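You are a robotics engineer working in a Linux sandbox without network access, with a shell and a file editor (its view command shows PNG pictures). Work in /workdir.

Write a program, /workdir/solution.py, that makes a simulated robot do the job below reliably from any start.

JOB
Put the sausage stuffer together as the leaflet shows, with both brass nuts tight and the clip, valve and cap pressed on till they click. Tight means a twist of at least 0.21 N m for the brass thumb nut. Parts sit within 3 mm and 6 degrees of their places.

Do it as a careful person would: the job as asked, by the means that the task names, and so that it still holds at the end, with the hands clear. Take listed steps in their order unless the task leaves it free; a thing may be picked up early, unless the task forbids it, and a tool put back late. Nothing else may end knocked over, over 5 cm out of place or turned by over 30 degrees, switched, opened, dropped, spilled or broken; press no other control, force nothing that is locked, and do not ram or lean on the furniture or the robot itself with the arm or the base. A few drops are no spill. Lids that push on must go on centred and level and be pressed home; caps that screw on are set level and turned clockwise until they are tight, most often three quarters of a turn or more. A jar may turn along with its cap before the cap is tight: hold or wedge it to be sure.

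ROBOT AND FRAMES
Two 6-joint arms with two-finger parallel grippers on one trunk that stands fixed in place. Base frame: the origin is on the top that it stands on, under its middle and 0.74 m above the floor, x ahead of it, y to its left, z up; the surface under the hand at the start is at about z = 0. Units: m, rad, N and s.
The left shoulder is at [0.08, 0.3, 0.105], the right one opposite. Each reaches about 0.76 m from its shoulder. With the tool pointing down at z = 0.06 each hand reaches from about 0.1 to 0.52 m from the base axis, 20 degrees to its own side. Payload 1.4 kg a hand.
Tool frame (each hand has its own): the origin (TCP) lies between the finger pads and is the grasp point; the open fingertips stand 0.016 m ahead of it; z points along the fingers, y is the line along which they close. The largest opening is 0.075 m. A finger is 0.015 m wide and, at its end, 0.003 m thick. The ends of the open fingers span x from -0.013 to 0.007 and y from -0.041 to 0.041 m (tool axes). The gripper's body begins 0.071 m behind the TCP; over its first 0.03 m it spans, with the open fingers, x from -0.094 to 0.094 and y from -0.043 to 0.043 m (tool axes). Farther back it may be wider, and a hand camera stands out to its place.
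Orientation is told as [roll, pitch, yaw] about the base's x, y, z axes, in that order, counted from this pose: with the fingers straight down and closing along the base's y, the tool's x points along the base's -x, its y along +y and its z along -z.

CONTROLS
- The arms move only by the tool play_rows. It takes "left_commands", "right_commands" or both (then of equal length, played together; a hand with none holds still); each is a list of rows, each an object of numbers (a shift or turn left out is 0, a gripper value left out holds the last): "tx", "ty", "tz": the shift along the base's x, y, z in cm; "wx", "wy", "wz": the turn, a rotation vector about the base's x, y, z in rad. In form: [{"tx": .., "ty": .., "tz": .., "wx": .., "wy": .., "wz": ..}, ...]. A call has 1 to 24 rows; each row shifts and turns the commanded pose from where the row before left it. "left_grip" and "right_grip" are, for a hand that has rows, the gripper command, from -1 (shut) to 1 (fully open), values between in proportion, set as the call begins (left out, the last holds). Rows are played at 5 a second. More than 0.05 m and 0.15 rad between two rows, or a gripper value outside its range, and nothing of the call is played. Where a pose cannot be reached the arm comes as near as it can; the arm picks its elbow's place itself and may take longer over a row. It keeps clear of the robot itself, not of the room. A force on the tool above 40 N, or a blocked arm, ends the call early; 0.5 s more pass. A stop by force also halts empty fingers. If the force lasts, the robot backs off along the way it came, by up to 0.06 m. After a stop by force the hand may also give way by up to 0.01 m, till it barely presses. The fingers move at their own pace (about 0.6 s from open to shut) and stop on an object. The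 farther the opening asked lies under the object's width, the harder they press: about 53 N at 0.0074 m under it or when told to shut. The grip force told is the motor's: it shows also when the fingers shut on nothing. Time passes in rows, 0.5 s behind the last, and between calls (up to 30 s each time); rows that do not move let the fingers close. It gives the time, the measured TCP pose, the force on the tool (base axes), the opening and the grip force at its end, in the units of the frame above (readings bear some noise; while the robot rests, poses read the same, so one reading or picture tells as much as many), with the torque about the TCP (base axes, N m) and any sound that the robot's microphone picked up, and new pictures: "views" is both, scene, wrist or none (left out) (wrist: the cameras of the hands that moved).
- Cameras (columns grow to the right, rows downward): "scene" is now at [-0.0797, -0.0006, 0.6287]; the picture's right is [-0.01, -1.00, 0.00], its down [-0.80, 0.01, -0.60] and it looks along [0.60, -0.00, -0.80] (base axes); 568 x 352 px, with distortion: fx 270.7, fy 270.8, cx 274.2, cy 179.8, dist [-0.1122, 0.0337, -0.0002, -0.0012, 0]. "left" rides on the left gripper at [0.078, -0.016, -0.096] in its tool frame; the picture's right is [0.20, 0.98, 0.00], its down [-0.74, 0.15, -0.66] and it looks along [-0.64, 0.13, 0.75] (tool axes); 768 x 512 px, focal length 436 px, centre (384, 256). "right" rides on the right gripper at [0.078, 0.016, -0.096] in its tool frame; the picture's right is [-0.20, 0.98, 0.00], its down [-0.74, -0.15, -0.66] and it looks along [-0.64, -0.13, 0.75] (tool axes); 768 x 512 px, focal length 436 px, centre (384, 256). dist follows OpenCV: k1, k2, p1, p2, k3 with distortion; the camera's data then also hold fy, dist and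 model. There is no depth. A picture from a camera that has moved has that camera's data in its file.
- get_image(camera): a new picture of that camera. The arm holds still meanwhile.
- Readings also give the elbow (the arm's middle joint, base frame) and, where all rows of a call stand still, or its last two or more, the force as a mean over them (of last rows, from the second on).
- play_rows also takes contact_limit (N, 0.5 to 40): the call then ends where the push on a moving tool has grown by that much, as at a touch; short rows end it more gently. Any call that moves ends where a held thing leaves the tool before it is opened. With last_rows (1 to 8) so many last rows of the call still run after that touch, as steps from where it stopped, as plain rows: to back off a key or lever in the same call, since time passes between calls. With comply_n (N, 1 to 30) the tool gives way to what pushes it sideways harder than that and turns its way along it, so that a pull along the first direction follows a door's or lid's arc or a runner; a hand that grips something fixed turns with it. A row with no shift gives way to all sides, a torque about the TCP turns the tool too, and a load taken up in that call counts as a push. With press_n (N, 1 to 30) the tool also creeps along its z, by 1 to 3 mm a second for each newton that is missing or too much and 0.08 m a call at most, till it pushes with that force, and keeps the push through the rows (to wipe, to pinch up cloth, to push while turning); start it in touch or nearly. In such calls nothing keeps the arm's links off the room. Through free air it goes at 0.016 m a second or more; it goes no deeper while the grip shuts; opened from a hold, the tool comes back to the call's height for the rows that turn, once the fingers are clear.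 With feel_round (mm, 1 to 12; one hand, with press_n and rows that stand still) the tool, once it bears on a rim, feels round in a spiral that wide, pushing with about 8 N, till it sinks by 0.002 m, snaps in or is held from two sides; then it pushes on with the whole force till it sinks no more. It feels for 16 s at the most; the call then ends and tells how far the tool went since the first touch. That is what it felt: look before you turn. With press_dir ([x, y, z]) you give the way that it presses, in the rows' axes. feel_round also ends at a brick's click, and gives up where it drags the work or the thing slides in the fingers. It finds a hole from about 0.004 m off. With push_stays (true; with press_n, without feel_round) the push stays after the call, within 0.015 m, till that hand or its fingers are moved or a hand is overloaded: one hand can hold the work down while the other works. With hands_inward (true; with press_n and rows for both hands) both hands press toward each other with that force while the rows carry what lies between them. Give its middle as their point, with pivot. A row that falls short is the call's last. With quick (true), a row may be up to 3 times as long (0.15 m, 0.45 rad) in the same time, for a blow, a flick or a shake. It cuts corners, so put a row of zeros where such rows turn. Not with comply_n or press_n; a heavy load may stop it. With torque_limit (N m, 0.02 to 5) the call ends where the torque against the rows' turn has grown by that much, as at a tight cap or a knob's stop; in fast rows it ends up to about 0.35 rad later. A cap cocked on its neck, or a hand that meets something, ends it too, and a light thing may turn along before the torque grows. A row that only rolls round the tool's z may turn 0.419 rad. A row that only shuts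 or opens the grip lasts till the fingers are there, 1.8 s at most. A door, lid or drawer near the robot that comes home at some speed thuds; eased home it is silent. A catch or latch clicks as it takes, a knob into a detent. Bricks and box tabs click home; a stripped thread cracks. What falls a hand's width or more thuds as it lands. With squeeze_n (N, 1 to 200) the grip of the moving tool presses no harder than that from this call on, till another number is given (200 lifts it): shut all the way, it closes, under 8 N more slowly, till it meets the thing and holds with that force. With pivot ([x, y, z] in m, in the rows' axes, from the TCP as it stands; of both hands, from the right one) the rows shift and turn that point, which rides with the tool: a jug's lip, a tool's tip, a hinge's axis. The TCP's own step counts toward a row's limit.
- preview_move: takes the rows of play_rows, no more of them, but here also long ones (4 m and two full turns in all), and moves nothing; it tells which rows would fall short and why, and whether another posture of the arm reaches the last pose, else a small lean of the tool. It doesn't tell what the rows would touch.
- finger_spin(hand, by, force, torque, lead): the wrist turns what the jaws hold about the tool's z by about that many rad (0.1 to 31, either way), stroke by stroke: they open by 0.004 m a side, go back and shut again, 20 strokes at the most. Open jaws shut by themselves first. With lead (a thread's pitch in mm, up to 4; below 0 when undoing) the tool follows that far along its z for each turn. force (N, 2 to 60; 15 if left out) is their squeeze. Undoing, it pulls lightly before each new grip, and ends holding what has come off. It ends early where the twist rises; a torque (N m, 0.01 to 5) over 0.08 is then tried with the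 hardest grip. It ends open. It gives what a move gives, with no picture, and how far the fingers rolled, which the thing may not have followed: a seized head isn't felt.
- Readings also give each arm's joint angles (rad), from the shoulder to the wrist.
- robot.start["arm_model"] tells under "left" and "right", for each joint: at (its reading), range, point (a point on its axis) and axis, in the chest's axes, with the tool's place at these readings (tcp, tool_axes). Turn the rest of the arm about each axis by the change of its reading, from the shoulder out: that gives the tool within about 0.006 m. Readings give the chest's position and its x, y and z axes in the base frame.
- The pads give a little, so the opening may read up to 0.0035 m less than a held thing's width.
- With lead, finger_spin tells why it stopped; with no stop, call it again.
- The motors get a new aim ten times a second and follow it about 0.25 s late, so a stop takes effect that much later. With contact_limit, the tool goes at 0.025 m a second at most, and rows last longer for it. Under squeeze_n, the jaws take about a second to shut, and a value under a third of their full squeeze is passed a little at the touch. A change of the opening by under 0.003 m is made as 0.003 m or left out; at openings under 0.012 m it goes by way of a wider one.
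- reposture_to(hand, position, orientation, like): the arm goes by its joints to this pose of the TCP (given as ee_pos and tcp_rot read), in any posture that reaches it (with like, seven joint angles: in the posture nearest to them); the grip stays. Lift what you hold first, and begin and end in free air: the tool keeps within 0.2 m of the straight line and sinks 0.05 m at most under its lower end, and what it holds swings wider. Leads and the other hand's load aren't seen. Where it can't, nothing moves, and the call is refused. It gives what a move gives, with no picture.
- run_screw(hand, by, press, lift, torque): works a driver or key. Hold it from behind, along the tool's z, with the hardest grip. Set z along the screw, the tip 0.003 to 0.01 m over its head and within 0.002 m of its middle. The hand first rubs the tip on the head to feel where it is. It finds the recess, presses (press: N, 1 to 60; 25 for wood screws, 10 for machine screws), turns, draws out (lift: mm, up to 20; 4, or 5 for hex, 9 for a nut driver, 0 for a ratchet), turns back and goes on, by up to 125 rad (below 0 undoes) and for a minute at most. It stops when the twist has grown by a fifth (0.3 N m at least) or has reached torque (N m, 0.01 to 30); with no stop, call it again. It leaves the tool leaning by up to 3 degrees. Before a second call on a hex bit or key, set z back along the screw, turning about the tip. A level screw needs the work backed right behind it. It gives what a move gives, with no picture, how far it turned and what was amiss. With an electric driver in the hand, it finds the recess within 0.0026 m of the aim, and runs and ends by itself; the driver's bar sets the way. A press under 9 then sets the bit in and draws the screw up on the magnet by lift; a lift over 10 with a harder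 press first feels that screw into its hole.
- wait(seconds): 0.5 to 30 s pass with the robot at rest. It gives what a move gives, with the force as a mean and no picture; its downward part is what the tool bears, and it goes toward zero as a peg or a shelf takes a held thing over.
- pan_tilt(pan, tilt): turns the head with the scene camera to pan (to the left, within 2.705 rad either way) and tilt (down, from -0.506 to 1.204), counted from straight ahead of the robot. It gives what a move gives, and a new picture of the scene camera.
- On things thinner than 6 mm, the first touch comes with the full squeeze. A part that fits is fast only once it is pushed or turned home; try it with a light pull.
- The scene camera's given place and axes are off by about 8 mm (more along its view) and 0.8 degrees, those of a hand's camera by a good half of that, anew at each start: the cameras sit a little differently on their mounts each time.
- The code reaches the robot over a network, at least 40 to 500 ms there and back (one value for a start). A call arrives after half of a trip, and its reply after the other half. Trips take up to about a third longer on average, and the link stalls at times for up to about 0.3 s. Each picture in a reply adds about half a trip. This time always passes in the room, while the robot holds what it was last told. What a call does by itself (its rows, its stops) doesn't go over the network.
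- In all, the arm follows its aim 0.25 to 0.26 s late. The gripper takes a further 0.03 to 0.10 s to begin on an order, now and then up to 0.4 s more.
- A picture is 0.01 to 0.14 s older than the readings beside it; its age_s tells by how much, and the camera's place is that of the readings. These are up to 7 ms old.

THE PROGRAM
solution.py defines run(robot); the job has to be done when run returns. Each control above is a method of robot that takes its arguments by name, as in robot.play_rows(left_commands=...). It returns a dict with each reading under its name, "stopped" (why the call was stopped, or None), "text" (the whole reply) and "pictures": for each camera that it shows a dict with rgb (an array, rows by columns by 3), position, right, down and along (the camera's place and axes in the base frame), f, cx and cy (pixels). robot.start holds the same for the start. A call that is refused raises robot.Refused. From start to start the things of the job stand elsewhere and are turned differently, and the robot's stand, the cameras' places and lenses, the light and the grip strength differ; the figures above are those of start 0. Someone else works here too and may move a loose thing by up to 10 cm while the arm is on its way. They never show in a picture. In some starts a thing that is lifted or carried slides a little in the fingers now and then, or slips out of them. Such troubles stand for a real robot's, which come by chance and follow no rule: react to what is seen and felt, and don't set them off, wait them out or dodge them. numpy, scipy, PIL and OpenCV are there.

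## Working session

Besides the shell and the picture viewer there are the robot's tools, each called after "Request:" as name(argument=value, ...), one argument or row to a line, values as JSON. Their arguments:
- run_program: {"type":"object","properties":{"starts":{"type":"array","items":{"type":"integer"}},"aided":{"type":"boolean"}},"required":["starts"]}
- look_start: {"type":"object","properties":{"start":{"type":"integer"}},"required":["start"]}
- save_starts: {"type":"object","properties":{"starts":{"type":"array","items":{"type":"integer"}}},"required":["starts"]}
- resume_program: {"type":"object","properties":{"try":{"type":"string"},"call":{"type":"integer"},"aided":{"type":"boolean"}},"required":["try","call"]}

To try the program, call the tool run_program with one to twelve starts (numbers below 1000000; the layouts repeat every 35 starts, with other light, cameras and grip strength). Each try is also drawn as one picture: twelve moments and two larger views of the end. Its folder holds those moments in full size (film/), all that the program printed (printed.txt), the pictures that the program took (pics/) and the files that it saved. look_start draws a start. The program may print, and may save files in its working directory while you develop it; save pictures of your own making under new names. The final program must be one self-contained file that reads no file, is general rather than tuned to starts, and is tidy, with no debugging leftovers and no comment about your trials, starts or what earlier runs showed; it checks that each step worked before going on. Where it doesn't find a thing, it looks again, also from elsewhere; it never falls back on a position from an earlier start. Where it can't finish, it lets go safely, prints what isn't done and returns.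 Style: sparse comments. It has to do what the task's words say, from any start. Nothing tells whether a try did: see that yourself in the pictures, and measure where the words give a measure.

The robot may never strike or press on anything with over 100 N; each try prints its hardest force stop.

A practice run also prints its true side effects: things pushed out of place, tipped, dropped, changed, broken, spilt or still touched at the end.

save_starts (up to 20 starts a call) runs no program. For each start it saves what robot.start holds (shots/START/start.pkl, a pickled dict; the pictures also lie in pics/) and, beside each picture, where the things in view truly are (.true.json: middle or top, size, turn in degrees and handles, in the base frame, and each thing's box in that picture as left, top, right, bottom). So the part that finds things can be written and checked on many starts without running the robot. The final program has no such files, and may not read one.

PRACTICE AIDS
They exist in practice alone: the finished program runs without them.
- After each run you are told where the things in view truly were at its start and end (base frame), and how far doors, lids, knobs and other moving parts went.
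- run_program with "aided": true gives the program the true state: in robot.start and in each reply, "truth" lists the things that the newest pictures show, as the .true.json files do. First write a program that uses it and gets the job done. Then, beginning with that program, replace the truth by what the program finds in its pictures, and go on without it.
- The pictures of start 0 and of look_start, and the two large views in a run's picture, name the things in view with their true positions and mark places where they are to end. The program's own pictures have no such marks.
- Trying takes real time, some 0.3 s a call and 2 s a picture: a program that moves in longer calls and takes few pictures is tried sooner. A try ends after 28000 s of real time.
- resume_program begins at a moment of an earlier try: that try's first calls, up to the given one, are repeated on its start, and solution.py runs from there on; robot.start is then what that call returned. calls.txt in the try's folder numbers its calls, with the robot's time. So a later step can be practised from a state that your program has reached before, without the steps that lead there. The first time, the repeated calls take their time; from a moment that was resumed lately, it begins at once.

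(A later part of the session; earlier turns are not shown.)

View /workdir/runs/038_start12/film.png

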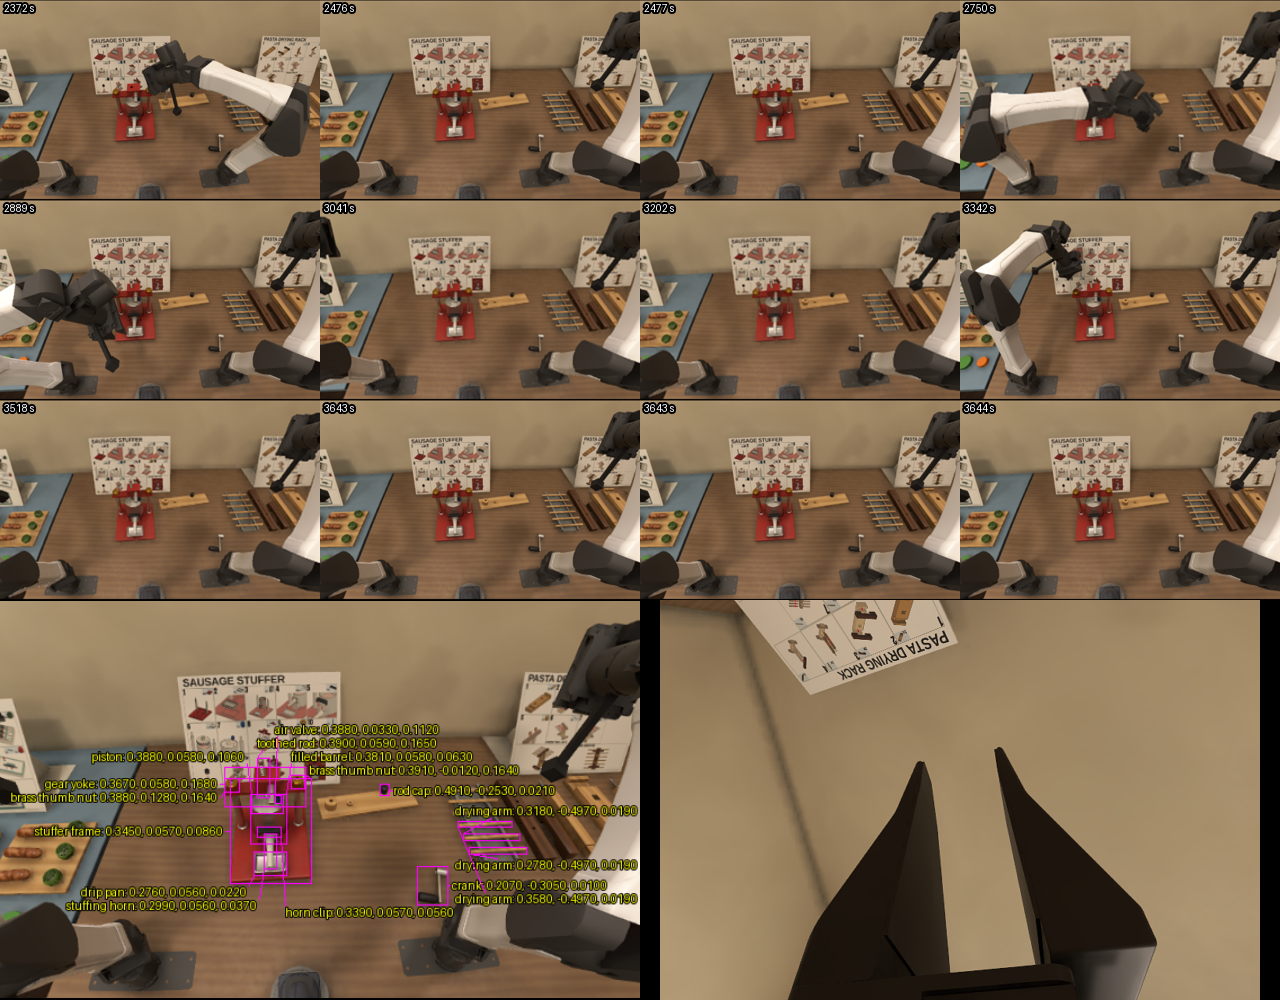

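```bash
cd /workdir && grep -n "FOUND\|TROUBLE\|LOST\|cand rod" runs/038_start12/log.txt | cut -c1-200 | tail -40; grep "ribbed" runs/038_start12/log.txt | awk '$4>0.07' | cut -c1-120; cat src/k_steps.py
```

```text
6:#1322 2491s       cand rod sup 0.17 col 0.00 len 104 sur 0.8 shown 0.30 apart 0.99 [ 447.47 -104.36   76.84]
12:#1336 2511s       cand rod sup 0.24 col 0.00 len 59 sur 0.7 shown 0.23 apart 1.00 [ 449.58 -110.05   76.79]
15:#1346 2529s       cand rod sup 0.32 col 0.33 len 157 sur 1.1 shown 0.47 apart 1.00 [ 442.47 -111.84   76.65]
35:#1390 2599s       cand rod sup 0.17 col 0.00 len 134 sur 0.0 shown 0.41 apart 0.99 [ 444.06 -108.35   76.78]
42:#1405 2626s       cand rod sup 0.26 col 0.01 len 111 sur 2.8 shown 0.32 apart 0.99 [ 443.71 -104.98   76.9 ]
52:#1435 2680s LOST board
58:#1446 2698s FOUND board [ 458.59 -208.66   17.05] sup 0.77 col 0.82 len 753 sur 2.4 0
59:#1446 2698s       cand rod sup 0.33 col 0.20 len 102 sur 0.2 shown 0.34 apart 1.00 [ 443.47 -105.44   75.07]
63:#1451 2706s       cand rod sup 0.35 col 0.40 len 282 sur 0.5 shown 0.81 apart 0.99 [ 442.51 -103.09   74.6 ]
69:#1462 2725s       cand rod sup 0.18 col 0.00 len 65 sur 0.2 shown 0.18 apart 1.00 [ 447.01 -102.3    74.71]
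76:#1483 2760s       cand rod sup 0.06 col 0.00 len 174 sur 0.0 shown 0.45 apart 0.99 [ 444.86 -104.31   74.33]
79:#1492 2776s       cand rod sup 0.25 col 0.06 len 157 sur 0.3 shown 0.40 apart 0.99 [ 444.98 -102.24   74.34]
86:#1512 2812s       cand rod sup 0.19 col 0.18 len 401 sur 0.6 shown 0.83 apart 0.99 [ 446.16 -102.73   74.5 ]
89:#1517 2820s       cand rod sup 0.24 col 0.46 len 247 sur 1.3 shown 0.82 apart 0.99 [447.08 -99.54  74.55]
102:#1561 2888s       cand rod sup 0.12 col 0.16 len 208 sur 2.4 shown 0.81 apart 0.87 [ 444.24 -101.87   74.4 ]
104:#1561 2888s TROUBLE the rod is nowhere to be seen
121:#1625 2997s       cand rod sup 0.21 col 0.00 len 162 sur 2.0 shown 0.58 apart 1.00 [ 444.13 -102.19   74.44]
129:#1645 3034s       cand rod sup 0.13 col 0.00 len 200 sur 0.4 shown 0.58 apart 0.99 [ 446.95 -101.87   74.52]
147:#1702 3139s       cand rod sup 0.19 col 0.00 len 29 sur 0.0 shown 0.07 apart 1.00 [ 445.3  -102.99   74.43]
151:#1707 3147s       cand rod sup 0.34 col 0.82 len 91 sur 0.3 shown 0.22 apart 0.98 [ 443.97 -104.8    74.38]
178:#1788 3273s       cand rod sup 0.23 col 0.50 len 67 sur 0.0 shown 0.27 apart 1.00 [ 445.05 -103.02   74.45]
185:#1811 3311s       cand rod sup 0.08 col 0.00 len 151 sur 0.0 shown 0.17 apart 1.00 [ 446.5  -102.61   74.43]
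192:#1826 3340s       cand rod sup 0.18 col 0.00 len 125 sur 0.2 shown 0.44 apart 1.00 [ 447.89 -101.99   74.45]
194:#1826 3340s TROUBLE the rod is nowhere to be seen
200:#1848 3380s       cand rod sup 0.17 col 0.00 len 98 sur 0.0 shown 0.21 apart 1.00 [ 445.91 -103.67   74.43]
208:#1872 3426s       cand rod sup 0.27 col 0.53 len 226 sur 1.6 shown 0.81 apart 0.99 [447.62 -97.62  74.6 ]
223:#1917 3506s       cand rod sup 0.20 col 0.52 len 204 sur 0.6 shown 0.82 apart 0.99 [ 445.07 -103.36   74.45]
226:#1927 3525s       cand rod sup 0.21 col 0.25 len 315 sur 2.7 shown 0.81 apart 0.99 [ 440.35 -106.08   74.29]
245:#1984 3636s FOUND rod [659.78 922.02   9.  ] sup 0.54 col 1.00 len 205 sur 2.0 1
249:#1988 3642s TROUBLE there is no way to take the rod
253:#1989 3642s TROUBLE there is no way to take the rod
257:#1990 3642s TROUBLE there is no way to take the rod
261:#1991 3642s TROUBLE there is no way to take the rod
#1390 2599s ribbed 0.08 [712.24   4.61   9.  ]
#1512 2812s ribbed 0.15 [671.19  22.71   9.  ]
#1886 3450s ribbed 0.09 [ 99.5  777.71   9.  ]
#1984 3636s ribbed 0.20 [644.49 929.31   9.  ]


# ---------------------------------------------------------------- the leaflet

class Step:
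    """A part's seat on its parent, how far out of it the two first meet (mm) and the push that sends it home (N)."""

    def __init__(self, name, body, parent, seat, entry, push=0, way_out=EZ, clicks=False, aside=0, bearing=8,
                 askew=5.5):
        self.name, self.body, self.parent, self.push, self.clicks = name, body, parent, push, clicks
        self.local, self.entry, self.way_out = pose(np.multiply(seat, MM)), entry * MM, way_out
        self.nose, self.tried, self.clicked = way_out * (body.shape.mesh.vertices @ way_out).min(), False, False
        self.forward, self.bearing, self.askew, body.step = aside * MM, bearing, askew * DEG, self

    @property
    def seat(self):
        return self.parent.T @ self.local

    @property
    def out(self):
        return self.parent.T[:3, :3] @ self.way_out

    @property
    def aside(self):
        """How far to the front the part is first aimed, where a step in the seat guides it back."""
        return -self.forward * self.seat[:3, 1]

    @property
    def rise(self):
        return self.out * (self.entry + 0.012)

    @property
    def height(self):
        return (self.body.T - self.seat)[:3, 3] @ self.out

    @property
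    def turn(self):
        """Of the turns that leave the part alike, the one that it has on its seat."""
        alike = self.body.shape.alike
        return alike[np.einsum('nij,ij->n', alike[:, :3, :3], (inv(self.seat) @ self.body.T)[:3, :3]).argmax()]

    def error(self):
        """How far the part is from its seat, as a twist in the seat's axes."""
        twist = twist_between(self.seat, self.body.T @ inv(self.turn))
        twist[5] *= not self.body.shape.round
        return twist

    @property
    def dip(self):
        return min(self.entry - 1.5 * MM, 4 * MM)

    @property
    def in_line(self):
        error = self.error() * (1, 1, 1, 1, 1, self.body.kind != 'piston')
        return norm(np.cross(error[:3], self.way_out)) < 5 * MM and norm(error[3:]) < 15 * DEG

    @property
    def engaged(self):
        return self.in_line and -6 * MM < self.height < self.entry - 0.6 * self.dip

    def lock(self):
        """Takes in that the part has clicked onto its seat."""
        self.body.put(self.parent.guess() @ (self.local @ self.turn), spread(0.3, 0.7), self.parent)
        self.body.known = self.body.locked = True

    def seated(self):
        error = self.error()
        return (norm(np.cross(error[:3], self.way_out)) < 2.5 * MM and self.height < min(2.5 * MM, self.entry / 3)
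                and norm(error[3:]) < self.askew)


def leaflet_steps(world):
    frame, barrel, piston, yoke, rod = (world[kind] for kind in ('frame', 'barrel', 'piston', 'yoke', 'rod'))
    nuts = [body for body in world.bodies if body.kind == 'nut']
    return [Step('drip pan', world['pan'], frame, (0, -115, 14), 3.2, askew=2),
            Step('barrel', barrel, frame, (0, 0, 14), 12),
            Step('horn', world['horn'], barrel, (0, -46, 23.3), 34, aside=1.5, bearing=6),
            Step('clip', world['clip'], barrel, (0, -48.5, 32.2), 8.9, 32, clicks=True),
            Step('piston', piston, barrel, (0, 0, 73), 22, 12, askew=3),
            Step('valve', world['valve'], piston, VENT, 4.8, 32, clicks=True),
            Step('yoke', yoke, frame, (0, 0, 143.8), 27.2),
            Step('first nut', nuts[0], frame, (-70, 0, 153.6), 17.7),
            Step('second nut', nuts[1], frame, (70, 0, 153.6), 17.7),
            Step('rod', rod, yoke, (0, 0, -44.5), 89.5),
            Step('cap', world['cap'], rod, (0, 0, 119), 10.5, 32, clicks=True),
            Step('crank', world['crank'], yoke, (16, -43.9, 28.2), 24, way_out=-EY)]
```

```bash
cd /workdir && cat src/m_handle.py
```

```text
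# ---------------------------------------------------------------- handling parts

GENTLY = dict(contact_limit=12)


def travel(world, arm, goal, then=(), **options):
    """Takes a hand to a pose, provided that the robot will let it go on from there as planned."""
    for _ in range(4):
        path = plan_path(world, arm, goal)
        if arm.allowed(path) and (not len(then) or arm.allowed(path[::-1][::len(path) // 16 + 1][::-1] + list(then))):
            stopped = arm.cruise(path, **options)
            world.other(arm).crowded.clear()
            if stopped:
                arm.crowded.append(arm.angles)
                raise Trouble(f'the {arm.name} arm was stopped on its way: {stopped}')
            return
        if world.clearance(arm, np.array([goal, *then]), arm.width, ignore=world.bodies).min() < -5 * MM:
            break
    world.mishaps.append(then[0] if len(then) else goal)
    raise Trouble(f'the {arm.name} arm would meet the robot')


def park(world, arm):
    if norm(arm.angles - PARKED) > 0.2:
        travel(world, arm, forward(arm.side, PARKED))


def marks_of(body):
    points = body.shape.cloud
    return apply(body.T, points[np.linspace(0, len(points) - 1, 16).astype(int)])


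def go_and_see(world, arm, marks, distance, **wishes):
    """Brings an arm's camera to where it shows the marks; False if there is no such place."""
    for _ in range(3):
        view = plan_view(world, arm, marks, distance, **wishes)
        if view is None:
            break
        try:
            travel(world, arm, view)
            return True
        except Trouble as trouble:
            note('no view', trouble)
            arm.crowded.append(inverse(arm.side, view))
    return False


def line_up(world, body, hold, centre):
    """Takes in that the pads have centred a part and turned its faces flat against them."""
    arm, site, across = hold.arm, hold.site, body.local[1, :3]
    rows, misses, widths = [np.r_[across, np.cross(centre, across)]], [-apply(body.local, centre)[1]], [0.3 * MM]
    for direction, half in ((np.cross(site.axis, EZ), site.half_length), (EZ, site.half_height)):
        if half > 2 and body.kind != 'horn' and not site.rough:
            direction = hold.turn[:3, :3] @ direction
            rows.append(np.r_[0, 0, 0, np.cross(direction, across)])
            misses.append(-direction @ across)
            widths.append(1.2 * DEG)
    rows = np.array(rows) / np.array(widths)[:, None]
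    world.belief.absorb(arm.calibration.guess().inverse() @ body.guess(), rows.T @ rows,
                        rows.T @ np.divide(misses, widths))


def take_hold(world, body, hold):
    """Makes a part ride with the hand that has closed on it."""
    arm, centre = hold.arm, apply(hold.turn, np.multiply(hold.site.centre, MM))
    body.origin, body.rivals = body.T if body.parent is None else body.origin, []
    body.put(body.guess(), 0, arm.calibration)
    lever = adjoint(pose(centre, inv(body.local)[:3, :3]))
    body.loosen(lever @ (spread(2, 15) if hold.site.rough else spread((0.5, 2, 0.5), (3, 1.5, 3))) @ lever.T)
    line_up(world, body, hold, centre)
    arm.held, arm.grasped, arm.held_width = body, centre, arm.width
    arm.changed_load()


def check_held(world, arm, shift=1.0, turn=2.5):
    """Looks at the part in a hand, allowing for it having slid between the pads."""
    if arm.empty:
        raise Trouble(f'the {arm.held.kind} has slipped out')
    arm.held.loosen(arm.sliding(shift, turn))
    world.look(arm, arm.held)


def approach_gap(world, arm, tool, opening):
    way = np.array([backed(tool, d) for d in (0, 0.006, 0.012, 0.02, 0.035)])
    return world.clearance(arm, way, opening).min() + world.daring


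def best_opening(world, arm, tool, width):
    """The opening that leaves most room on both sides of the fingers."""
    openings = np.minimum(width + np.array([NARROW, 0.01, 0.014, 0.02, 0.028]), FULL_OPENING)
    return max(openings, key=lambda jaws: min(approach_gap(world, arm, tool, jaws), 7 * MM) - 0.02 * jaws)


def reach_round(world, body, hold, onward):
    """Puts the open fingers round a part, correcting the aim from ever closer looks."""
    arm, planned = hold.arm, body.T @ hold.tool
    park(world, world.other(arm))
    opening = best_opening(world, arm, planned, hold.site.width * MM)
    travel(world, arm, backed(planned, APPROACH), [planned, shifted(planned, onward)], **arm.jaws(opening))
    for distance in (NEAR, 0.012):
        body.loosen(body.upright_spread((0.7, 0.7, 0.1), (0.1, 0.1, 1)))
        if body not in world.look(arm, body):
            raise Missing(body)
        if distance == NEAR and body.parent is None:
            Finder(world, world.latest, arm.camera).review(body)
        goal = body.T @ hold.tool
        note('pick', body.kind, twist_between(planned, goal), 'opening', opening / MM)
        if (norm(goal[:3, 3] - planned[:3, 3]) > 10 * MM or norm(twist_between(planned, goal)[3:]) > 15 * DEG
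                or approach_gap(world, arm, goal, opening) < 0.3 * MM or reach_cost(arm, goal[None], 1) == np.inf):
            raise Trouble(f'the {body.kind} lies otherwise than planned for')
        arm.settle(backed(goal, distance), within=distance / 8, tries=2, **({} if distance == NEAR else GENTLY))
    arm.glide(goal, 0.004, **GENTLY)
    arm.settle(goal, within=1.3 * MM, tries=2, **GENTLY)
    note('at grasp', arm.miss(goal, np.zeros(3)) @ goal[:3, :3] / MM)
    if norm(arm.miss(goal, np.zeros(3))) > 3 * MM:
        world.mishaps.append(goal)
        raise Trouble(f'the fingers did not get round the {body.kind}')
    return opening


def grasp(world, body, hold, onward):
    arm, opening = hold.arm, reach_round(world, body, hold, onward)
    arm.grip(0)
    note('width', arm.width / MM, hold.site.width)
    least = 5 if hold.site.rough else max(hold.site.width - 4.5, 1)
    if not least < arm.width / MM < hold.site.width + 2.5:
        arm.grip(opening)
        raise Trouble(f'the fingers did not close on the {body.kind}')
    take_hold(world, body, hold)


def pick(world, body, hold):
    arm, lift = hold.arm, lift_for(world, body)
    grasp(world, body, hold, lift)
    stopped = arm.glide(shifted(arm.T, lift), 0.006)
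    if stopped:
        raise Trouble(f'the {body.kind} did not come up: {stopped}')
    check_held(world, arm, 0.5, 2)


def best_place(world, arm, rise, *choices):
    """The best pose to put the held part at, from the first of some sets of poses that has any."""
    grip = Grip(inv(arm.held.local)[None], np.array([arm.width]), np.zeros(1))
    for places in (all_alike(arm.held, places) for places in choices):
        row = cheapest(Holds(world, arm, arm.held, grip, places, rise, False))[2]
        if row is not None:
            return places[row]
    raise Trouble(f'the {arm.held.kind} cannot be put there as it is held')


def let_go(world, arm, parent=None):
    """Opens a hand as far as there is room and draws it back."""
    body = arm.held
    body.put(body.guess(), body.upright_spread(0.6, 1.2), parent)
    arm.held = None
    way = np.array([backed(arm.T, d) for d in (0, 0.012, 0.04)])
    openings = np.minimum(arm.width + np.array([0.016, 0.011, 0.007, 0.0045]), FULL_OPENING)
    roomy = [jaws for jaws in openings if world.clearance(arm, way, jaws, ignore=(body,)).min() > 1.5 * MM]
    arm.grip(roomy[0] if roomy else openings[-1])
    arm.changed_load()
    arm.retreat(way[2], 0.004)


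def put_down(world, arm, *choices):
    """Stands the held part on the best of some free places."""
    park(world, world.other(arm))
    body, T = arm.held, best_place(world, arm, 0.03 * EZ, *choices)
    world.mishaps.append(T @ inv(body.local))
    travel(world, arm, shifted(T, 0.03 * EZ) @ inv(body.local))
    check_held(world, arm)
    arm.settle(shifted(T, 0.008 * EZ) @ inv(body.local), within=2 * MM, tries=2, **GENTLY)
    for _ in range(3):
        arm.glide(shifted(T, -0.001 * EZ) @ inv(body.local), 0.003, contact_limit=8)
        note('put down', (body.T - T)[:3, 3] / MM)
        if (abs(body.middle - apply(T, body.shape.mesh.centre)) < (0.01, 0.01, 0.003)).all():
            break
        check_held(world, arm, 2, 4)
    else:
        if body.middle[2] - apply(T, body.shape.mesh.centre)[2] > 0.008:
            raise Trouble(f'something is in the way of the {body.kind}')
    world.mishaps.pop()
    let_go(world, arm)
    rest_on_table(world, body)
    if body not in world.look(arm, body):
        raise Missing(body)


def rest_on_table(world, body):
    """Takes in that a part has settled on the table in the nearest of its resting poses."""
    up = body.T[2, :3]
    ways = [rest @ turn for rest in body.shape.rests for turn in body.shape.alike]
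    rest = max(ways, key=lambda T: T[2, :3] @ up)
    if body.shape.round and abs(rest[2, 2]) < 0.9:
        rest = rest @ pose(R=rz(swing(up * (1, 1, 0), rest[2, :3])[2]))
    fall = swing(body.T[:3, :3] @ rest[2, :3], EZ)
    level, board = turned(body.T, fall, body.middle), world['board']
    on_board = board.known and (abs(apply(inv(board.T), body.middle)) < board.shape.corners.max(0))[:2].all()
    level[2, 3] = rest[2, 3] + 0.01 * (on_board and level[2, 3] - rest[2, 3] > 0.006)
    body.loosen(body.upright_spread((1.5, 1.5, 1), 3) * (1 + norm(fall) / (12 * DEG)) ** 2)
    world.belief.tie(body.guess(), level, body.upright_spread((300, 300, 0.3), (0.4, 0.4, 300)))


def watch(world, arm, step, way):
    """Brings the other hand's camera to where it shows a seat from the side, clear of a hand's way."""
    observer, mouth = world.other(arm), apply(step.seat, step.nose) + step.entry * step.out
    marks = np.r_[marks_of(step.body)[::2], mouth + 0.012 * ALL_ROUND[::3, 0]]
    for berth in (0.045, 0.08):
        if not go_and_see(world, observer, marks, 0.22, unlike=[mouth - arm.camera.T[:3, 3]], subject=step.body,
                          others=[arm.T, *way], berth=berth):
            break
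        if arm.allowed(way):
            return True
        arm.crowded.clear()
    park(world, observer)
    return False


def withdraw(arm, step):
    arm.retreat(shifted(arm.T, max(step.entry + 0.01 - step.height, 0) * step.out), 0.003, contact_limit=15)


class Insertion:
    """Guides a held part onto its seat, watched by both hands' cameras."""

    def __init__(self, world, arm, step):
        self.world, self.arm, self.step, self.body = world, arm, step, step.body
        self.turn = step.turn if step.engaged else inv(step.seat) @ best_place(world, arm, step.rise, step.seat)
        self.watched = False

    def goal(self, height, aside=0):
        return shifted(self.step.seat @ self.turn, height * self.step.out + aside) @ inv(self.body.local)

    @property
    def nose(self):
        return apply(self.body.local @ inv(self.turn), self.step.nose)

    @property
    def home(self):
        if self.step.clicks:
            return self.step.clicked or self.step.seated()
        return self.step.in_line and self.step.height < (12 if self.body.kind == 'nut' else 5) * MM

    def look(self):
        if self.arm.held and self.arm.empty:
            raise Trouble(f'the {self.body.kind} has slipped out')
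        cameras = (self.arm, self.world.other(self.arm))[:1 + self.watched]
        focus = self.body, self.step.parent, *self.world.riders(self.body)
        seen = [self.body in self.world.look(arm, *focus) for arm in cameras]
        note('look', self.step.name, self.step.error())
        return any(seen)

    def unsettle(self):
        for base in self.world.known:
            if self.step.parent.rides_on(base):
                base.loosen(base.upright_spread((0.2, 0.2, 0.03), (0.05, 0.05, 3 if base.kind == 'piston' else 0.3)))

    def touched(self):
        """Looks again, allowing for the arm, the part and the work having given way."""
        self.arm.calibration.bend()
        self.body.loosen(self.arm.sliding(0.3, 1))
        self.unsettle()
        self.look()

    def check_hold(self):
        world, arm, tools = self.world, self.arm, np.array([self.goal(0), self.goal(max(self.step.height, 0))])
        gap = world.clearance(arm, tools, arm.width, others=[forward(-arm.side, PARKED)], taper=30).min()
        if gap < -2.5 * MM or arm.calibration.room(inverse(arm.side, tools)).min() < -0.05:
            raise Trouble(f'the {self.body.kind} has moved too far in the fingers')

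    def hover(self):
        """Brings the part well above its seat, as it may have slid on the way, and the other camera beside it."""
        world, arm, step = self.world, self.arm, self.step
        way = [self.goal(0), backed(self.goal(0), 0.04)]
        if not step.engaged:
            tops = np.array([self.goal(step.entry + height) for height in (0.03, 0.02, 0.012)])
            park(world, world.other(arm))
            roomy = (reach_cost(arm, tops[:, None]) < 1) & (world.clearance(arm, tops, arm.width) > 5 * MM)
            travel(world, arm, tops[np.argmax(roomy | (False, False, True))], way)
        check_held(world, arm)
        self.watched = watch(world, arm, step, way)
        self.look()

    def coax(self, strokes, centre=0):
        """Rubs the nose in a widening spiral over what it has met, till it sinks."""
        arm, step, effort = self.arm, self.step, 3
        sunk = min(step.height, step.entry) - 0.6 * step.dip - 1.5 * MM
        for k in range(strokes):
            goal = self.goal(step.height, centre + 0.17 * MM * k * rot(0.8 * k * step.out) @ step.seat[:3, 0])
            miss = arm.miss(goal, self.nose)
            pull = effort * miss / max(norm(miss), 1 * MM)
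            stopped = arm.lean(arm.calibration.reading_for(goal) + arm.bias, pull - step.bearing * step.out, self.nose)
            note('   rub', k, miss @ step.seat[:3, :3] / MM, effort, step.error(), arm.force @ step.seat[:3, :3])
            if stopped or step.clicked or step.height < sunk:
                break
            effort = np.clip(effort + np.clip(1.5 * arm.miss(goal, self.nose) @ unit(miss) / MM - 0.5, -2, 1.5), 0, 9)
        arm.relax()
        self.touched()
        note('coaxed', k, step.error())

    def enter(self):
        """Lines the part up and lowers it a little way in, feeling for the opening if it misses."""
        arm, step = self.arm, self.step
        for attempt in range(5):
            arm.settle(self.goal(step.entry + 0.007, step.aside), self.nose, 2 * MM, 2, **GENTLY)
            if not self.look():
                self.body.loosen(arm.sliding(4, 8))
                if not self.look():
                    raise Trouble(f'the {self.body.kind} does not show in the hand')
            self.check_hold()
            arm.glide(self.goal(step.entry + 0.003, step.aside), 0.002, **GENTLY)
            self.look()
            stopped = arm.glide(self.goal(step.entry - step.dip - 2 * MM, step.aside / 3), 0.0015, contact_limit=7)
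            self.touched()
            note('probe', bool(stopped), 'in by', (step.entry - step.height) / MM)
            if not (step.engaged or step.clicked):
                self.coax(22 if attempt else 12)
            if step.engaged or step.clicked:
                return
        raise Trouble(f'the {self.body.kind} does not go in')

    def slide(self):
        """Pushes the part lightly toward its seat, coaxing it past what stops it on the way."""
        arm, step, stalls = self.arm, self.step, 0
        while not step.clicked:
            before = step.height
            stopped = arm.glide(self.goal(-1.5 * MM), 0.003, contact_limit=10)
            self.touched()
            note('slid', bool(stopped))
            if self.body.kind == 'nut' or (step.height < 6 * MM if step.push else step.seated()):
                break
            if step.height > before - 2 * MM:
                stalls += 1
                if stalls > (3 if step.height > 8 * MM else 1):
                    break
                self.check_hold()
                self.coax(20, -arm.miss(self.goal(step.height), self.nose) * (stalls == 2))

    def press(self):
        """Pushes harder and harder, up to the step's force or a click."""
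        arm, step, base = self.arm, self.step, self.arm.aim
        if step.clicked or not step.push:
            return
        for force in np.arange(6, 1.4 * step.push, 5):
            stopped = arm.lean(base, -force * step.out, self.nose)
            note('pressed', force, arm.force, step.error())
            if stopped or step.clicked or arm.force @ step.out > step.push:
                break
        arm.relax()
        self.touched()

    def run(self):
        """Gives whether the part is seen, or was heard, to be on its seat once the hand has let go."""
        world, step = self.world, self.step
        self.hover()
        step.tried = True
        for again in (True, False):
            if not step.engaged:
                try:
                    self.enter()
                except Trouble:
                    world.mishaps.append(self.goal(0))
                    withdraw(self.arm, step)
                    raise
            self.slide()
            self.press()
            if self.home or not again:
                break
            withdraw(self.arm, step)
        if not (step.in_line or step.clicked):
            withdraw(self.arm, step)
            raise Trouble(f'the {self.body.kind} has gone beside its seat')
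        let_go(world, self.arm, step.parent)
        self.body.loosen(self.body.upright_spread((0.5, 0.5, 2), 1))
        if step.clicked:
            step.lock()
        self.unsettle()
        if not self.look() and not step.clicked:
            raise Missing(self.body)
        return step.clicked if step.clicks else step.seated()


class Screwing:
    """Turns a nut down its post in strokes about the upright, with the hand leaning as it has to."""

    TURNS = rz(-np.arange(48) * 7.5 * DEG)
    OPENING, SQUEEZE, DRAG, TIGHT = 0.038, 18, 0.17, 0.33

    def __init__(self, world, step):
        self.world, self.step, self.nut = world, step, step.body
        self.arm, self.tools = self.longest_stroke()

    def on_axis(self, height):
        return shifted(self.step.seat, height * self.step.out)

    def longest_stroke(self):
        """The arm and the tool poses, in the seat's frame, of the best clockwise stroke."""
        world, grasps, options = self.world, grasps_of(self.nut.shape, False), []
        leans = np.round(np.arctan2(grasps.poses[:, 1, 2], -grasps.poses[:, 2, 2]) / DEG)
        lowest = placed_balls(grasps.poses, hand_balls(30))[..., 2].min(1)
        for arm, lean in itertools.product(world.arms, np.unique(leans[abs(leans) < 75])):
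            usable = np.flatnonzero((leans == lean) & (lowest > 3 * MM))
            if not len(usable):
                continue
            k = usable[grasps.costs[usable].argmin()]
            tools = pose(R=self.TURNS) @ grasps.poses[k]
            placed, parked = self.on_axis(0) @ tools, [forward(-arm.side, PARKED)]
            good = arm.calibration.room(inverse(arm.side, np.stack([placed, shifted(placed, 0.012 * EZ)]))).min(0) > 0.1
            good &= mishap_cost(world, placed) < 1.5
            if good.any():
                good[good] = world.clearance(arm, placed[good], self.OPENING, ignore=[self.nut], others=parked,
                                             taper=30) > 2 * MM
            runs = ndimage.label(np.tile(good, 2))[0]
            if runs.any():
                run = np.flatnonzero(runs == np.bincount(runs)[1:].argmax() + 1)[:24] % len(tools)
                options.append((len(run) - 0.7 * grasps.costs[k], arm, tools[run]))
                note('stroke option', arm.name, lean, len(run), grasps.costs[k])
        if not options or max(len(option[2]) for option in options) < 5:
            raise Trouble('there is no room to turn the nut')
        return max(options, key=lambda option: option[0])[1:]

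    def progress(self, tools):
        return np.argmin([norm(twist_between(self.arm.T, T)[3:]) for T in tools])

    def swing_to(self, index):
        """Takes the open fingers round the nut to a pose of the stroke."""
        arm, tools = self.arm, self.on_axis(max(self.step.height, 0)) @ self.tools
        way = np.linspace(self.progress(tools), index, abs(self.progress(tools) - index) + 1).astype(int)
        if arm.follow(shifted(tools[way], 1 * MM * EZ), wait=2, rest=1, **arm.jaws(self.OPENING)):
            raise Trouble('the hand was stopped on its way round the nut')
        if norm(arm.miss(tools[index], np.zeros(3))) > 2.5 * MM:
            arm.settle(tools[index], within=2 * MM, tries=2)

    def take(self, squeeze):
        """Grips the nut at the start of a stroke and gives the stroke's poses."""
        self.swing_to(0)
        self.arm.grip(0, squeeze)
        if abs(self.arm.width - 0.0275) > 3 * MM:
            raise Trouble('the fingers did not close on the nut')
        return self.on_axis(max(self.step.height, 0) - 0.5 * MM) @ self.tools

    def twist(self, tools):
        """Turns through some poses and gives the twist that is left standing; None if the turn was cut short."""
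        stopped = self.arm.follow(tools, free=False, rest=3)
        note('turned', self.progress(self.on_axis(0) @ self.tools), 'torque', self.arm.torque, 'force', self.arm.force, 'width', self.arm.width / MM)
        return None if stopped else self.arm.torque @ self.step.out

    def measure(self):
        self.nut.loosen(spread((0.1, 0.1, 1), 0.1))
        self.arm.calibration.bend()
        self.world.look(self.arm, self.nut, self.step.parent)
        note('look', self.step.error(), [t['centre'] + [t['yaw']] for t in DEV['reply'].get('truth', []) if 'nut' in t['name']])

    def run_down(self):
        """Turns with a light grip, which slips when the nut has landed."""
        for count in range(int(12 * len(self.TURNS) / len(self.tools))):
            twist = self.twist(self.take(self.SQUEEZE))
            dragging = twist is None or twist > self.DRAG
            if dragging or count % 2:
                self.measure()
            if self.step.height < (3 if dragging else 1) * MM:
                return
        raise Trouble('the nut does not run down its thread')

    def tighten(self):
        """Turns with the full grip, bit by bit, and lets go while the twist stands."""
        for _ in range(int(3 * len(self.TURNS) / len(self.tools))):
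            tools, firm = self.take(200), 0
            for k in range(1, len(tools), 3):
                twist = self.twist(tools[k:k + 3])
                if twist is None:
                    break
                firm = firm + 1 if twist > self.TIGHT else 0
                if firm == 2:
                    self.arm.grip(self.OPENING)
                    return
        raise Trouble('the nut does not get tight')

    def run(self):
        world, arm, step = self.world, self.arm, self.step
        door = arm.calibration.room(inverse(arm.side, backed(step.seat @ self.tools, APPROACH))).argmax()
        self.nut.put(step.parent.guess() @ (inv(step.parent.T) @ self.on_axis(step.height)), spread(0.5, 0.5), step.parent)
        reach_round(world, self.nut, Hold(arm, self.tools[door], self.nut.shape.sites[0], np.eye(4)), 0 * EZ)
        try:
            self.run_down()
            self.tighten()
        finally:
            self.swing_to(door)
            arm.glide(backed(arm.T, 0.04), 0.006)
        self.measure()
        return step.seated()
```

```bash
cd /workdir && cat src/h_world.py
```

```text
# ---------------------------------------------------------------- the scene

KINDS = ('frame', 'leaflet', 'board', 'barrel', 'yoke', 'piston', 'crank', 'pan', 'horn', 'clip', 'rod', 'cap',
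         'nut', 'nut', 'valve')
LEAST_SUPPORT = dict(rod=0.3, barrel=0.38, pan=0.38, crank=0.38, nut=0.38, leaflet=0.35)
LEAST_COLOUR = dict(rod=0, barrel=0.05, pan=0, crank=0.1)
FAR = 0.06
RIVAL_SLACK, RIVAL_MARGIN = ((3, 3, 0.3), (0.4, 0.4, 8)), 28
CRUISING_FLOOR, CLUTTER_HEIGHT, TALL_HEIGHT, TABLE_DEPTH, GROUND_CELL = 0.035, 0.032, 0.28, 0.735, 0.01
GROUND = np.stack(np.meshgrid(np.arange(0, 80), np.arange(-75, 76), 0, indexing='ij'), -1)[:, :, 0] * GROUND_CELL
PARKED = np.array([-0.5, -0.35, 1.2, 1.2, 1.57, 0])


def loaded_hand(opening, load):
    balls = hand_balls(round(opening / MM))
    return balls if load is None else np.r_[balls, np.c_[load, np.full(len(load), 1.5 * MM)]]


def ground_value(grid, points):
    cells = np.clip(np.round((points[..., :2] - GROUND[0, 0, :2]) / GROUND_CELL), 0, np.array(grid.shape) - 1).astype(int)
    return grid[cells[..., 0], cells[..., 1]]


def upright_spread(T, shape, shift, turn):
    """A twist covariance from deviations along and about the base's axes, at a body's middle."""
    A = adjoint(inv(T) @ pose(apply(T, shape.mesh.centre)))
    return A @ spread(shift, turn) @ A.T


class Body(Node):
    def __init__(self, belief, kind):
        super().__init__(belief, np.eye(4), spread(1, 1))
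        self.kind, self.shape, self.known, self.fitted = kind, shapes()[kind], False, False
        self.origin, self.step, self.inspections, self.locked = None, None, 0, False
        self.rivals, self.sights, self.ghosts, self.glimpses = [], [], [], []

    @property
    def middle(self):
        return apply(self.T, self.shape.mesh.centre)

    def upright_spread(self, shift, turn):
        return upright_spread(self.T, self.shape, shift, turn)

    def shows_in(self, seen, share=1.0):
        least = share * LEAST_SUPPORT.get(self.kind, 0.42) + 0.13 * seen.latitude
        return (seen.support >= least and seen.surprise < 28 * share ** 4
                and (self.parent is not None or seen.support > 0.6 or seen.colour >= LEAST_COLOUR.get(self.kind, 0.2)))

    @property
    def doubtful(self):
        """Whether it has yet to be reviewed from another side, or might lie in another way."""
        twice = any(a @ b < np.cos(20 * DEG) for a, b in itertools.combinations(self.sights, 2))
        return self.kind != 'leaflet' and self.parent is None and (bool(self.rivals) or not twice)

    def covers(self, spot):
        return self.kind != 'board' and norm((apply(self.T, self.shape.cloud) - spot)[:, :2]).min() < 0.015

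    def lose(self):
        self.put(self.guess(), 0)
        self.known, self.rivals, self.sights, self.glimpses, self.inspections = False, [], [], [], 0

    def set_down(self, T, shift, turn):
        self.put(Guess(T), 0)
        self.loosen(self.upright_spread(shift, turn))
        self.known = True


class World:
    def __init__(self, robot):
        self.robot, self.belief, self.step, self.daring = robot, Filter(), None, 0
        self.arms = [Arm(self, name, robot.start) for name in ('left', 'right')]
        self.head = Camera(self.belief, Picture(robot.start['pictures']['scene']).told, spread(8, 0.8))
        self.bodies = [Body(self.belief, kind) for kind in KINDS]
        self.relief, self.paper = np.zeros(GROUND.shape[:2]), np.zeros(GROUND.shape[:2], bool)
        self.unseen, self.clutter = np.ones_like(self.relief), np.ones_like(self.relief)
        self.parts = [body for body in self.bodies if body.kind not in ('leaflet', 'board')]
        self.mishaps, self.searched = [], []

    def __getitem__(self, kind):
        return self.bodies[KINDS.index(kind)]

    @property
    def known(self):
        return [body for body in self.bodies if body.known]

    def riders(self, body):
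        return [other for other in self.known if other is not body and other.rides_on(body)]

    @property
    def midline(self):
        return self['frame'].known * self['frame'].middle[1]

    @property
    def floor(self):
        """How high the hands keep on their ways: above all that has not been found."""
        heights = [body.shape.corners[:, 2].max() + 0.02 for body in self.bodies
                   if not body.known and body.kind != 'leaflet']
        return max([CRUISING_FLOOR, *heights])

    def other(self, arm):
        return self.arms[arm is self.arms[0]]

    def call(self, control, **arguments):
        try:
            reply = getattr(self.robot, control)(**arguments)
        except self.robot.Refused as refusal:
            raise Trouble(f'{control} was refused: {refusal}')
        if 'time_s' in reply:
            for arm in self.arms:
                arm.read(reply)
        if self.step and re.search('heard:.*(click|snap)', reply['text']):
            self.step.clicked = self.step.clicks and self.step.tried
        return reply

    def blockers(self, camera, *but):
        """The meshes that may hide things from a camera, posed in its frame."""
        items = [(hand_mesh(arm.gap_mm), arm.T) for arm in self.arms]
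        items += [(body.shape.mesh, body.T) for body in self.known if body not in but]
        view = inv(camera)
        return [(mesh, view @ T) for mesh, T in items]

    def find_mount(self, arm, data):
        """Finds where a hand's camera sits, from the fingers that it shows."""
        picture = Picture(data)
        arm.camera.balance(picture, picture.silhouette(hand_mesh(arm.gap_mm), inv(arm.camera.local)))
        fingers = Shape(finger_lofts(arm.width, np.r_[[0.7 * FINGER[0] + 0.3 * FINGER[1]], FINGER[1:]]))
        guess = arm.camera.guess().inverse() @ arm.calibration.guess()
        seen = sight(picture, fingers, guess.T, self.belief.covariance(guess), [])
        if seen and seen.support > 0.3:
            self.belief.absorb(guess, seen.information, seen.pull)

    def picture(self, arm):
        picture = Picture(self.call('get_image', camera=arm.name)['pictures'][arm.name])
        arm.moved_to(picture.told @ inv(arm.told_mount))
        hand = picture.silhouette(hand_mesh(arm.gap_mm), inv(arm.camera.local))
        arm.camera.balance(picture, hand)
        if not arm.held:
            picture.blank(hand)
        return picture

    def sight(self, picture, camera, body, shift=np.eye(4), slack=0):
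        guess = camera.guess().inverse() @ body.guess() @ shift
        return sight(picture, body.shape, guess.T, self.belief.covariance(guess) + slack, self.blockers(camera.T, body))

    def upsets(self, body):
        """The ways in which a body may have moved unnoticed, each as a shift and a covariance."""
        still = np.eye(4)
        for arm in self.arms:
            if body is arm.held:
                slides = [(pose(-drop * MM * body.T[2, :3]), body.upright_spread(0.5, 1) + arm.sliding(2, 5))
                          for drop in (-10, -5, 5, 10, 15, 21)]
                return [(still, body.upright_spread(3, 8)), *slides,
                        (still, body.upright_spread(1, 3) + arm.sliding(12, 20))]
        if body.parent is None:
            return [(still, body.upright_spread((6, 6, 0.3), (0.5, 0.5, 6)))]
        return [] if body.locked else [(still, body.upright_spread(3, 4))]

    def measure(self, picture, camera, body, in_focus):
        """Fits a body in a picture and takes the result in. Gives whether it was seen."""
        seen, upset = self.sight(picture, camera, body), None
        if seen is None or 0 < seen.length < (40 if in_focus else 120):
            return False
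        there, held = body.shows_in(seen), isinstance(body.parent, Calibration)
        if in_focus and (not there or held and seen.support < 0.6):
            there = there or body.shows_in(seen, 0.8)
            bar = seen.merit + (0.05 if not (there and held) else 0.25 if body.kind == 'rod' else 0.16)
            size = picture.f * body.shape.mesh.radius / norm(body.middle - camera.T[:3, 3])
            ample = max(min(2.5 * size, 250), 0.7 * seen.length)
            for way in self.upsets(body):
                other = self.sight(picture, camera, body, *way)
                if other and other.length > ample and body.shows_in(other) and other.merit > bar:
                    seen, upset, bar, there = other, way, other.merit + 0.01, True
        note('      saw' if there else '      MISSED', body.kind, seen, bool(upset), in_focus)
        if upset:
            body.put(body.guess() @ upset[0], upset[1], body.parent)
        if there:
            self.belief.absorb(camera.guess().inverse() @ body.guess(), seen.information, seen.pull)
        return there

    def follow_ribs(self, picture, camera, rod):
        arm = self.arms[self.arms[1].held is rod]
        slip = rod_slip(picture, inv(camera.T) @ rod.T, arm.grasped, rod.local[1, :3], self.blockers(camera.T, rod))
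        if slip is not None:
            note('RIBS', twist_between(np.eye(4), slip))
            rod.put(rod.guess() @ slip, arm.sliding(2, 5), rod.parent)
            arm.grasped = np.minimum(apply(inv(slip), arm.grasped)[2], 0.126) * EZ

    def reconsider(self, picture, camera, body):
        """Weighs the rival ways in which a body may lie and drops the worst. Gives whether another has won."""
        guess, blockers, ways = camera.guess().inverse() @ body.guess(), self.blockers(camera.T, body), []
        for lead, relative in [(0, np.eye(4)), *body.rivals]:
            prior = guess @ relative
            covariance = self.belief.covariance(prior) + upright_spread(body.T @ relative, body.shape, *RIVAL_SLACK)
            seen = (len(body.rivals) < 5 and sight(picture, body.shape, prior.T, covariance, blockers)
                    or Sighting(picture, body.shape, prior.T, covariance, blockers, prior.T, 10))
            ways.append((lead + seen.evidence, relative, seen))
        own, kept = ways[0], []
        for way in sorted(ways, key=lambda way: -way[0]):
            if all(body.shape.angle_between(way[2].T, other[2].T) > 12 * DEG for other in kept):
                kept.append(own if body.shape.angle_between(way[2].T, own[2].T) < 12 * DEG else way)
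        top, relative, seen = kept[0]
        if camera is self.head:
            kept = [(max(score, top - RIVAL_MARGIN / 2), T, fit) for score, T, fit in kept]
        elif not body.shows_in(seen):
            return False
        body.rivals = [(score - top, inv(relative) @ T) for score, T, _ in kept[1:] if score > top - RIVAL_MARGIN]
        note('rivals', body.kind, 'switched' * (seen is not own[2]), [int(way[0] - top) for way in kept[1:4]], len(body.rivals))
        if seen is not own[2]:
            body.put(body.guess() @ relative, 0)
            body.loosen(body.upright_spread(*RIVAL_SLACK))
        return seen is not own[2]

    def vacated(self, picture, camera, body):
        """Whether bare table shows where a loose body should be."""
        guess = camera.guess().inverse() @ body.guess()
        if body.parent or body.kind == 'rod' or np.trace(self.belief.covariance(guess)[:3, :3]) > body.shape.mesh.radius ** 2 / 3:
            return False
        points, colours, areas = showing_patches(picture, body.shape, guess.T, self.blockers(camera.T, body))
        areas = areas * (colours == body.shape.key)
        bare = picture.material_at(TABLE, apply(guess.T, points))
        return (areas.sum() > 50 and len(points) > 0.12 * len(body.shape.patches[0])
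                and bare @ areas > (0.45 if body.kind in ('frame', 'board') else 0.75) * areas.sum())

    def lose(self, body):
        note('LOST', body.kind)
        if not body.known:
            return
        if body.doubtful:
            body.ghosts.append(body.middle)
        self.unseen = np.maximum(self.unseen, 0.03 + np.exp(-(norm(GROUND - body.middle) / 0.15) ** 2))
        self.searched = [item for item in self.searched if norm(item[0] - body.middle) > 0.15]
        body.lose()

    def look(self, arm, *focus):
        """Takes a picture, updates all that it shows and gives the bodies that were found."""
        self.latest = picture = self.picture(arm)
        for held in (a.held for a in self.arms if a.held):
            held.loosen(spread(0.2, (0.25, 0.25, 1.5 if held.kind == 'piston' else 0.25)))
            if held.kind == 'rod':
                self.follow_ribs(picture, arm.camera, held)
        found = set()
        for body in sorted(self.known, key=lambda body: (body.kind == 'leaflet', bool(body.rivals), body.kind == 'board')):
            if body.kind == 'leaflet' and not found:
                break
            there = self.measure(picture, arm.camera, body, body in focus)
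            if body.rivals and self.reconsider(picture, arm.camera, body):
                there = self.measure(picture, arm.camera, body, body in focus)
            if there:
                found.add(body)
        for body in self.known:
            twins = [other for other in self.known if other.kind == body.kind and other is not body
                     and norm(other.middle - body.middle) < 0.012 and body.parent is None]
            if twins or body not in found and self.vacated(picture, arm.camera, body):
                self.lose(body)
        return found

    def altitude(self, tools, opening, load=None):
        """How far a hand and its load are above the table and its clutter."""
        balls = placed_balls(tools, loaded_hand(opening, load))
        return (balls[..., 2] - balls[..., 3] - ground_value(self.relief, balls)).min(-1)

    def clearance(self, arm, tools, opening, load=None, ignore=(), others=None, taper=0.0, berth=0.03):
        """The least gap that an arm, its hand and its load leave at each tool pose; wide gaps count as FAR.

        With a taper, gaps count for less the farther they are from the fingertips, as a turn of the tool uses them up.
        """
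        if len(tools) > 60:
            return np.concatenate([self.clearance(arm, batch, opening, load, ignore, others, taper, berth)
                                   for batch in np.array_split(tools, len(tools) // 50 + 1)])
        angles, hand = inverse(arm.side, tools), loaded_hand(opening, load)
        balls = np.concatenate([placed_balls(tools, hand), link_balls(arm.side, angles)[:, 2:]], 1)
        weights = 1 / (1 + taper * np.clip(np.r_[norm(hand[:, :3]), np.ones(16)] - 0.02, 0, 0.1))
        centres, radii = np.ascontiguousarray(np.moveaxis(balls[..., :3], -1, 0)), balls[..., 3]
        lows, highs = centres - radii, centres + radii
        coarse = np.flatnonzero((hand[:, 3] > 5 * MM) | (np.arange(len(hand)) % 8 == 0))
        guard = guard_gap(arm.side, angles, balls[:, coarse], balls[:, -12:]) + 0.012
        gap = np.min([np.full(len(tools), FAR), (lows[2] * weights).min(1), TABLE_DEPTH - highs[0].max(1),
                      np.maximum(0.22 * guard, guard - 0.021),
                      *(0.2 * norm((angles - q) * JOINT_WEIGHT) - 0.02 for q in arm.barred + arm.crowded)], 0)

        def near(points, margin):
            low, high = points.min(0)[:, None] - margin, points.max(0)[:, None] + margin
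            rows = np.flatnonzero(((bounds[1] > low) & (bounds[0] < high)).all(0))
            i, j = np.nonzero(((highs[:, rows] > low[..., None]) & (lows[:, rows] < high[..., None])).all(0))
            return rows[i], j

        bounds, other = (lows.min(2), highs.max(2)), self.other(arm)
        others = np.array([other.T] if others is None else others)
        for theirs in (link_balls(other.side, inverse(other.side, others)).reshape(-1, 4),
                       placed_balls(others, hand_balls(other.gap_mm)).reshape(-1, 4)):
            i, j = near(theirs[:, :3], theirs[:, 3].max() + berth + 0.025)
            d, k = cKDTree(theirs[:, :3]).query(centres[:, i, j].T, distance_upper_bound=0.12 + berth)
            np.minimum.at(gap, i, d - radii[i, j] - np.r_[theirs[:, 3], 0][k] - berth)
        for body in self.bodies:
            if body.known and body not in ignore and body.parent is not arm.calibration:
                T = body.T
                i, j = near(apply(T, body.shape.corners), 0.025)
                if len(i):
                    d = body.shape.distance(apply(inv(T), centres[:, i, j].T)) - radii[i, j]
                    np.minimum.at(gap, i, (d - (0.004 if body.kind == 'leaflet' else 0)) * weights[j])
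        return gap
```

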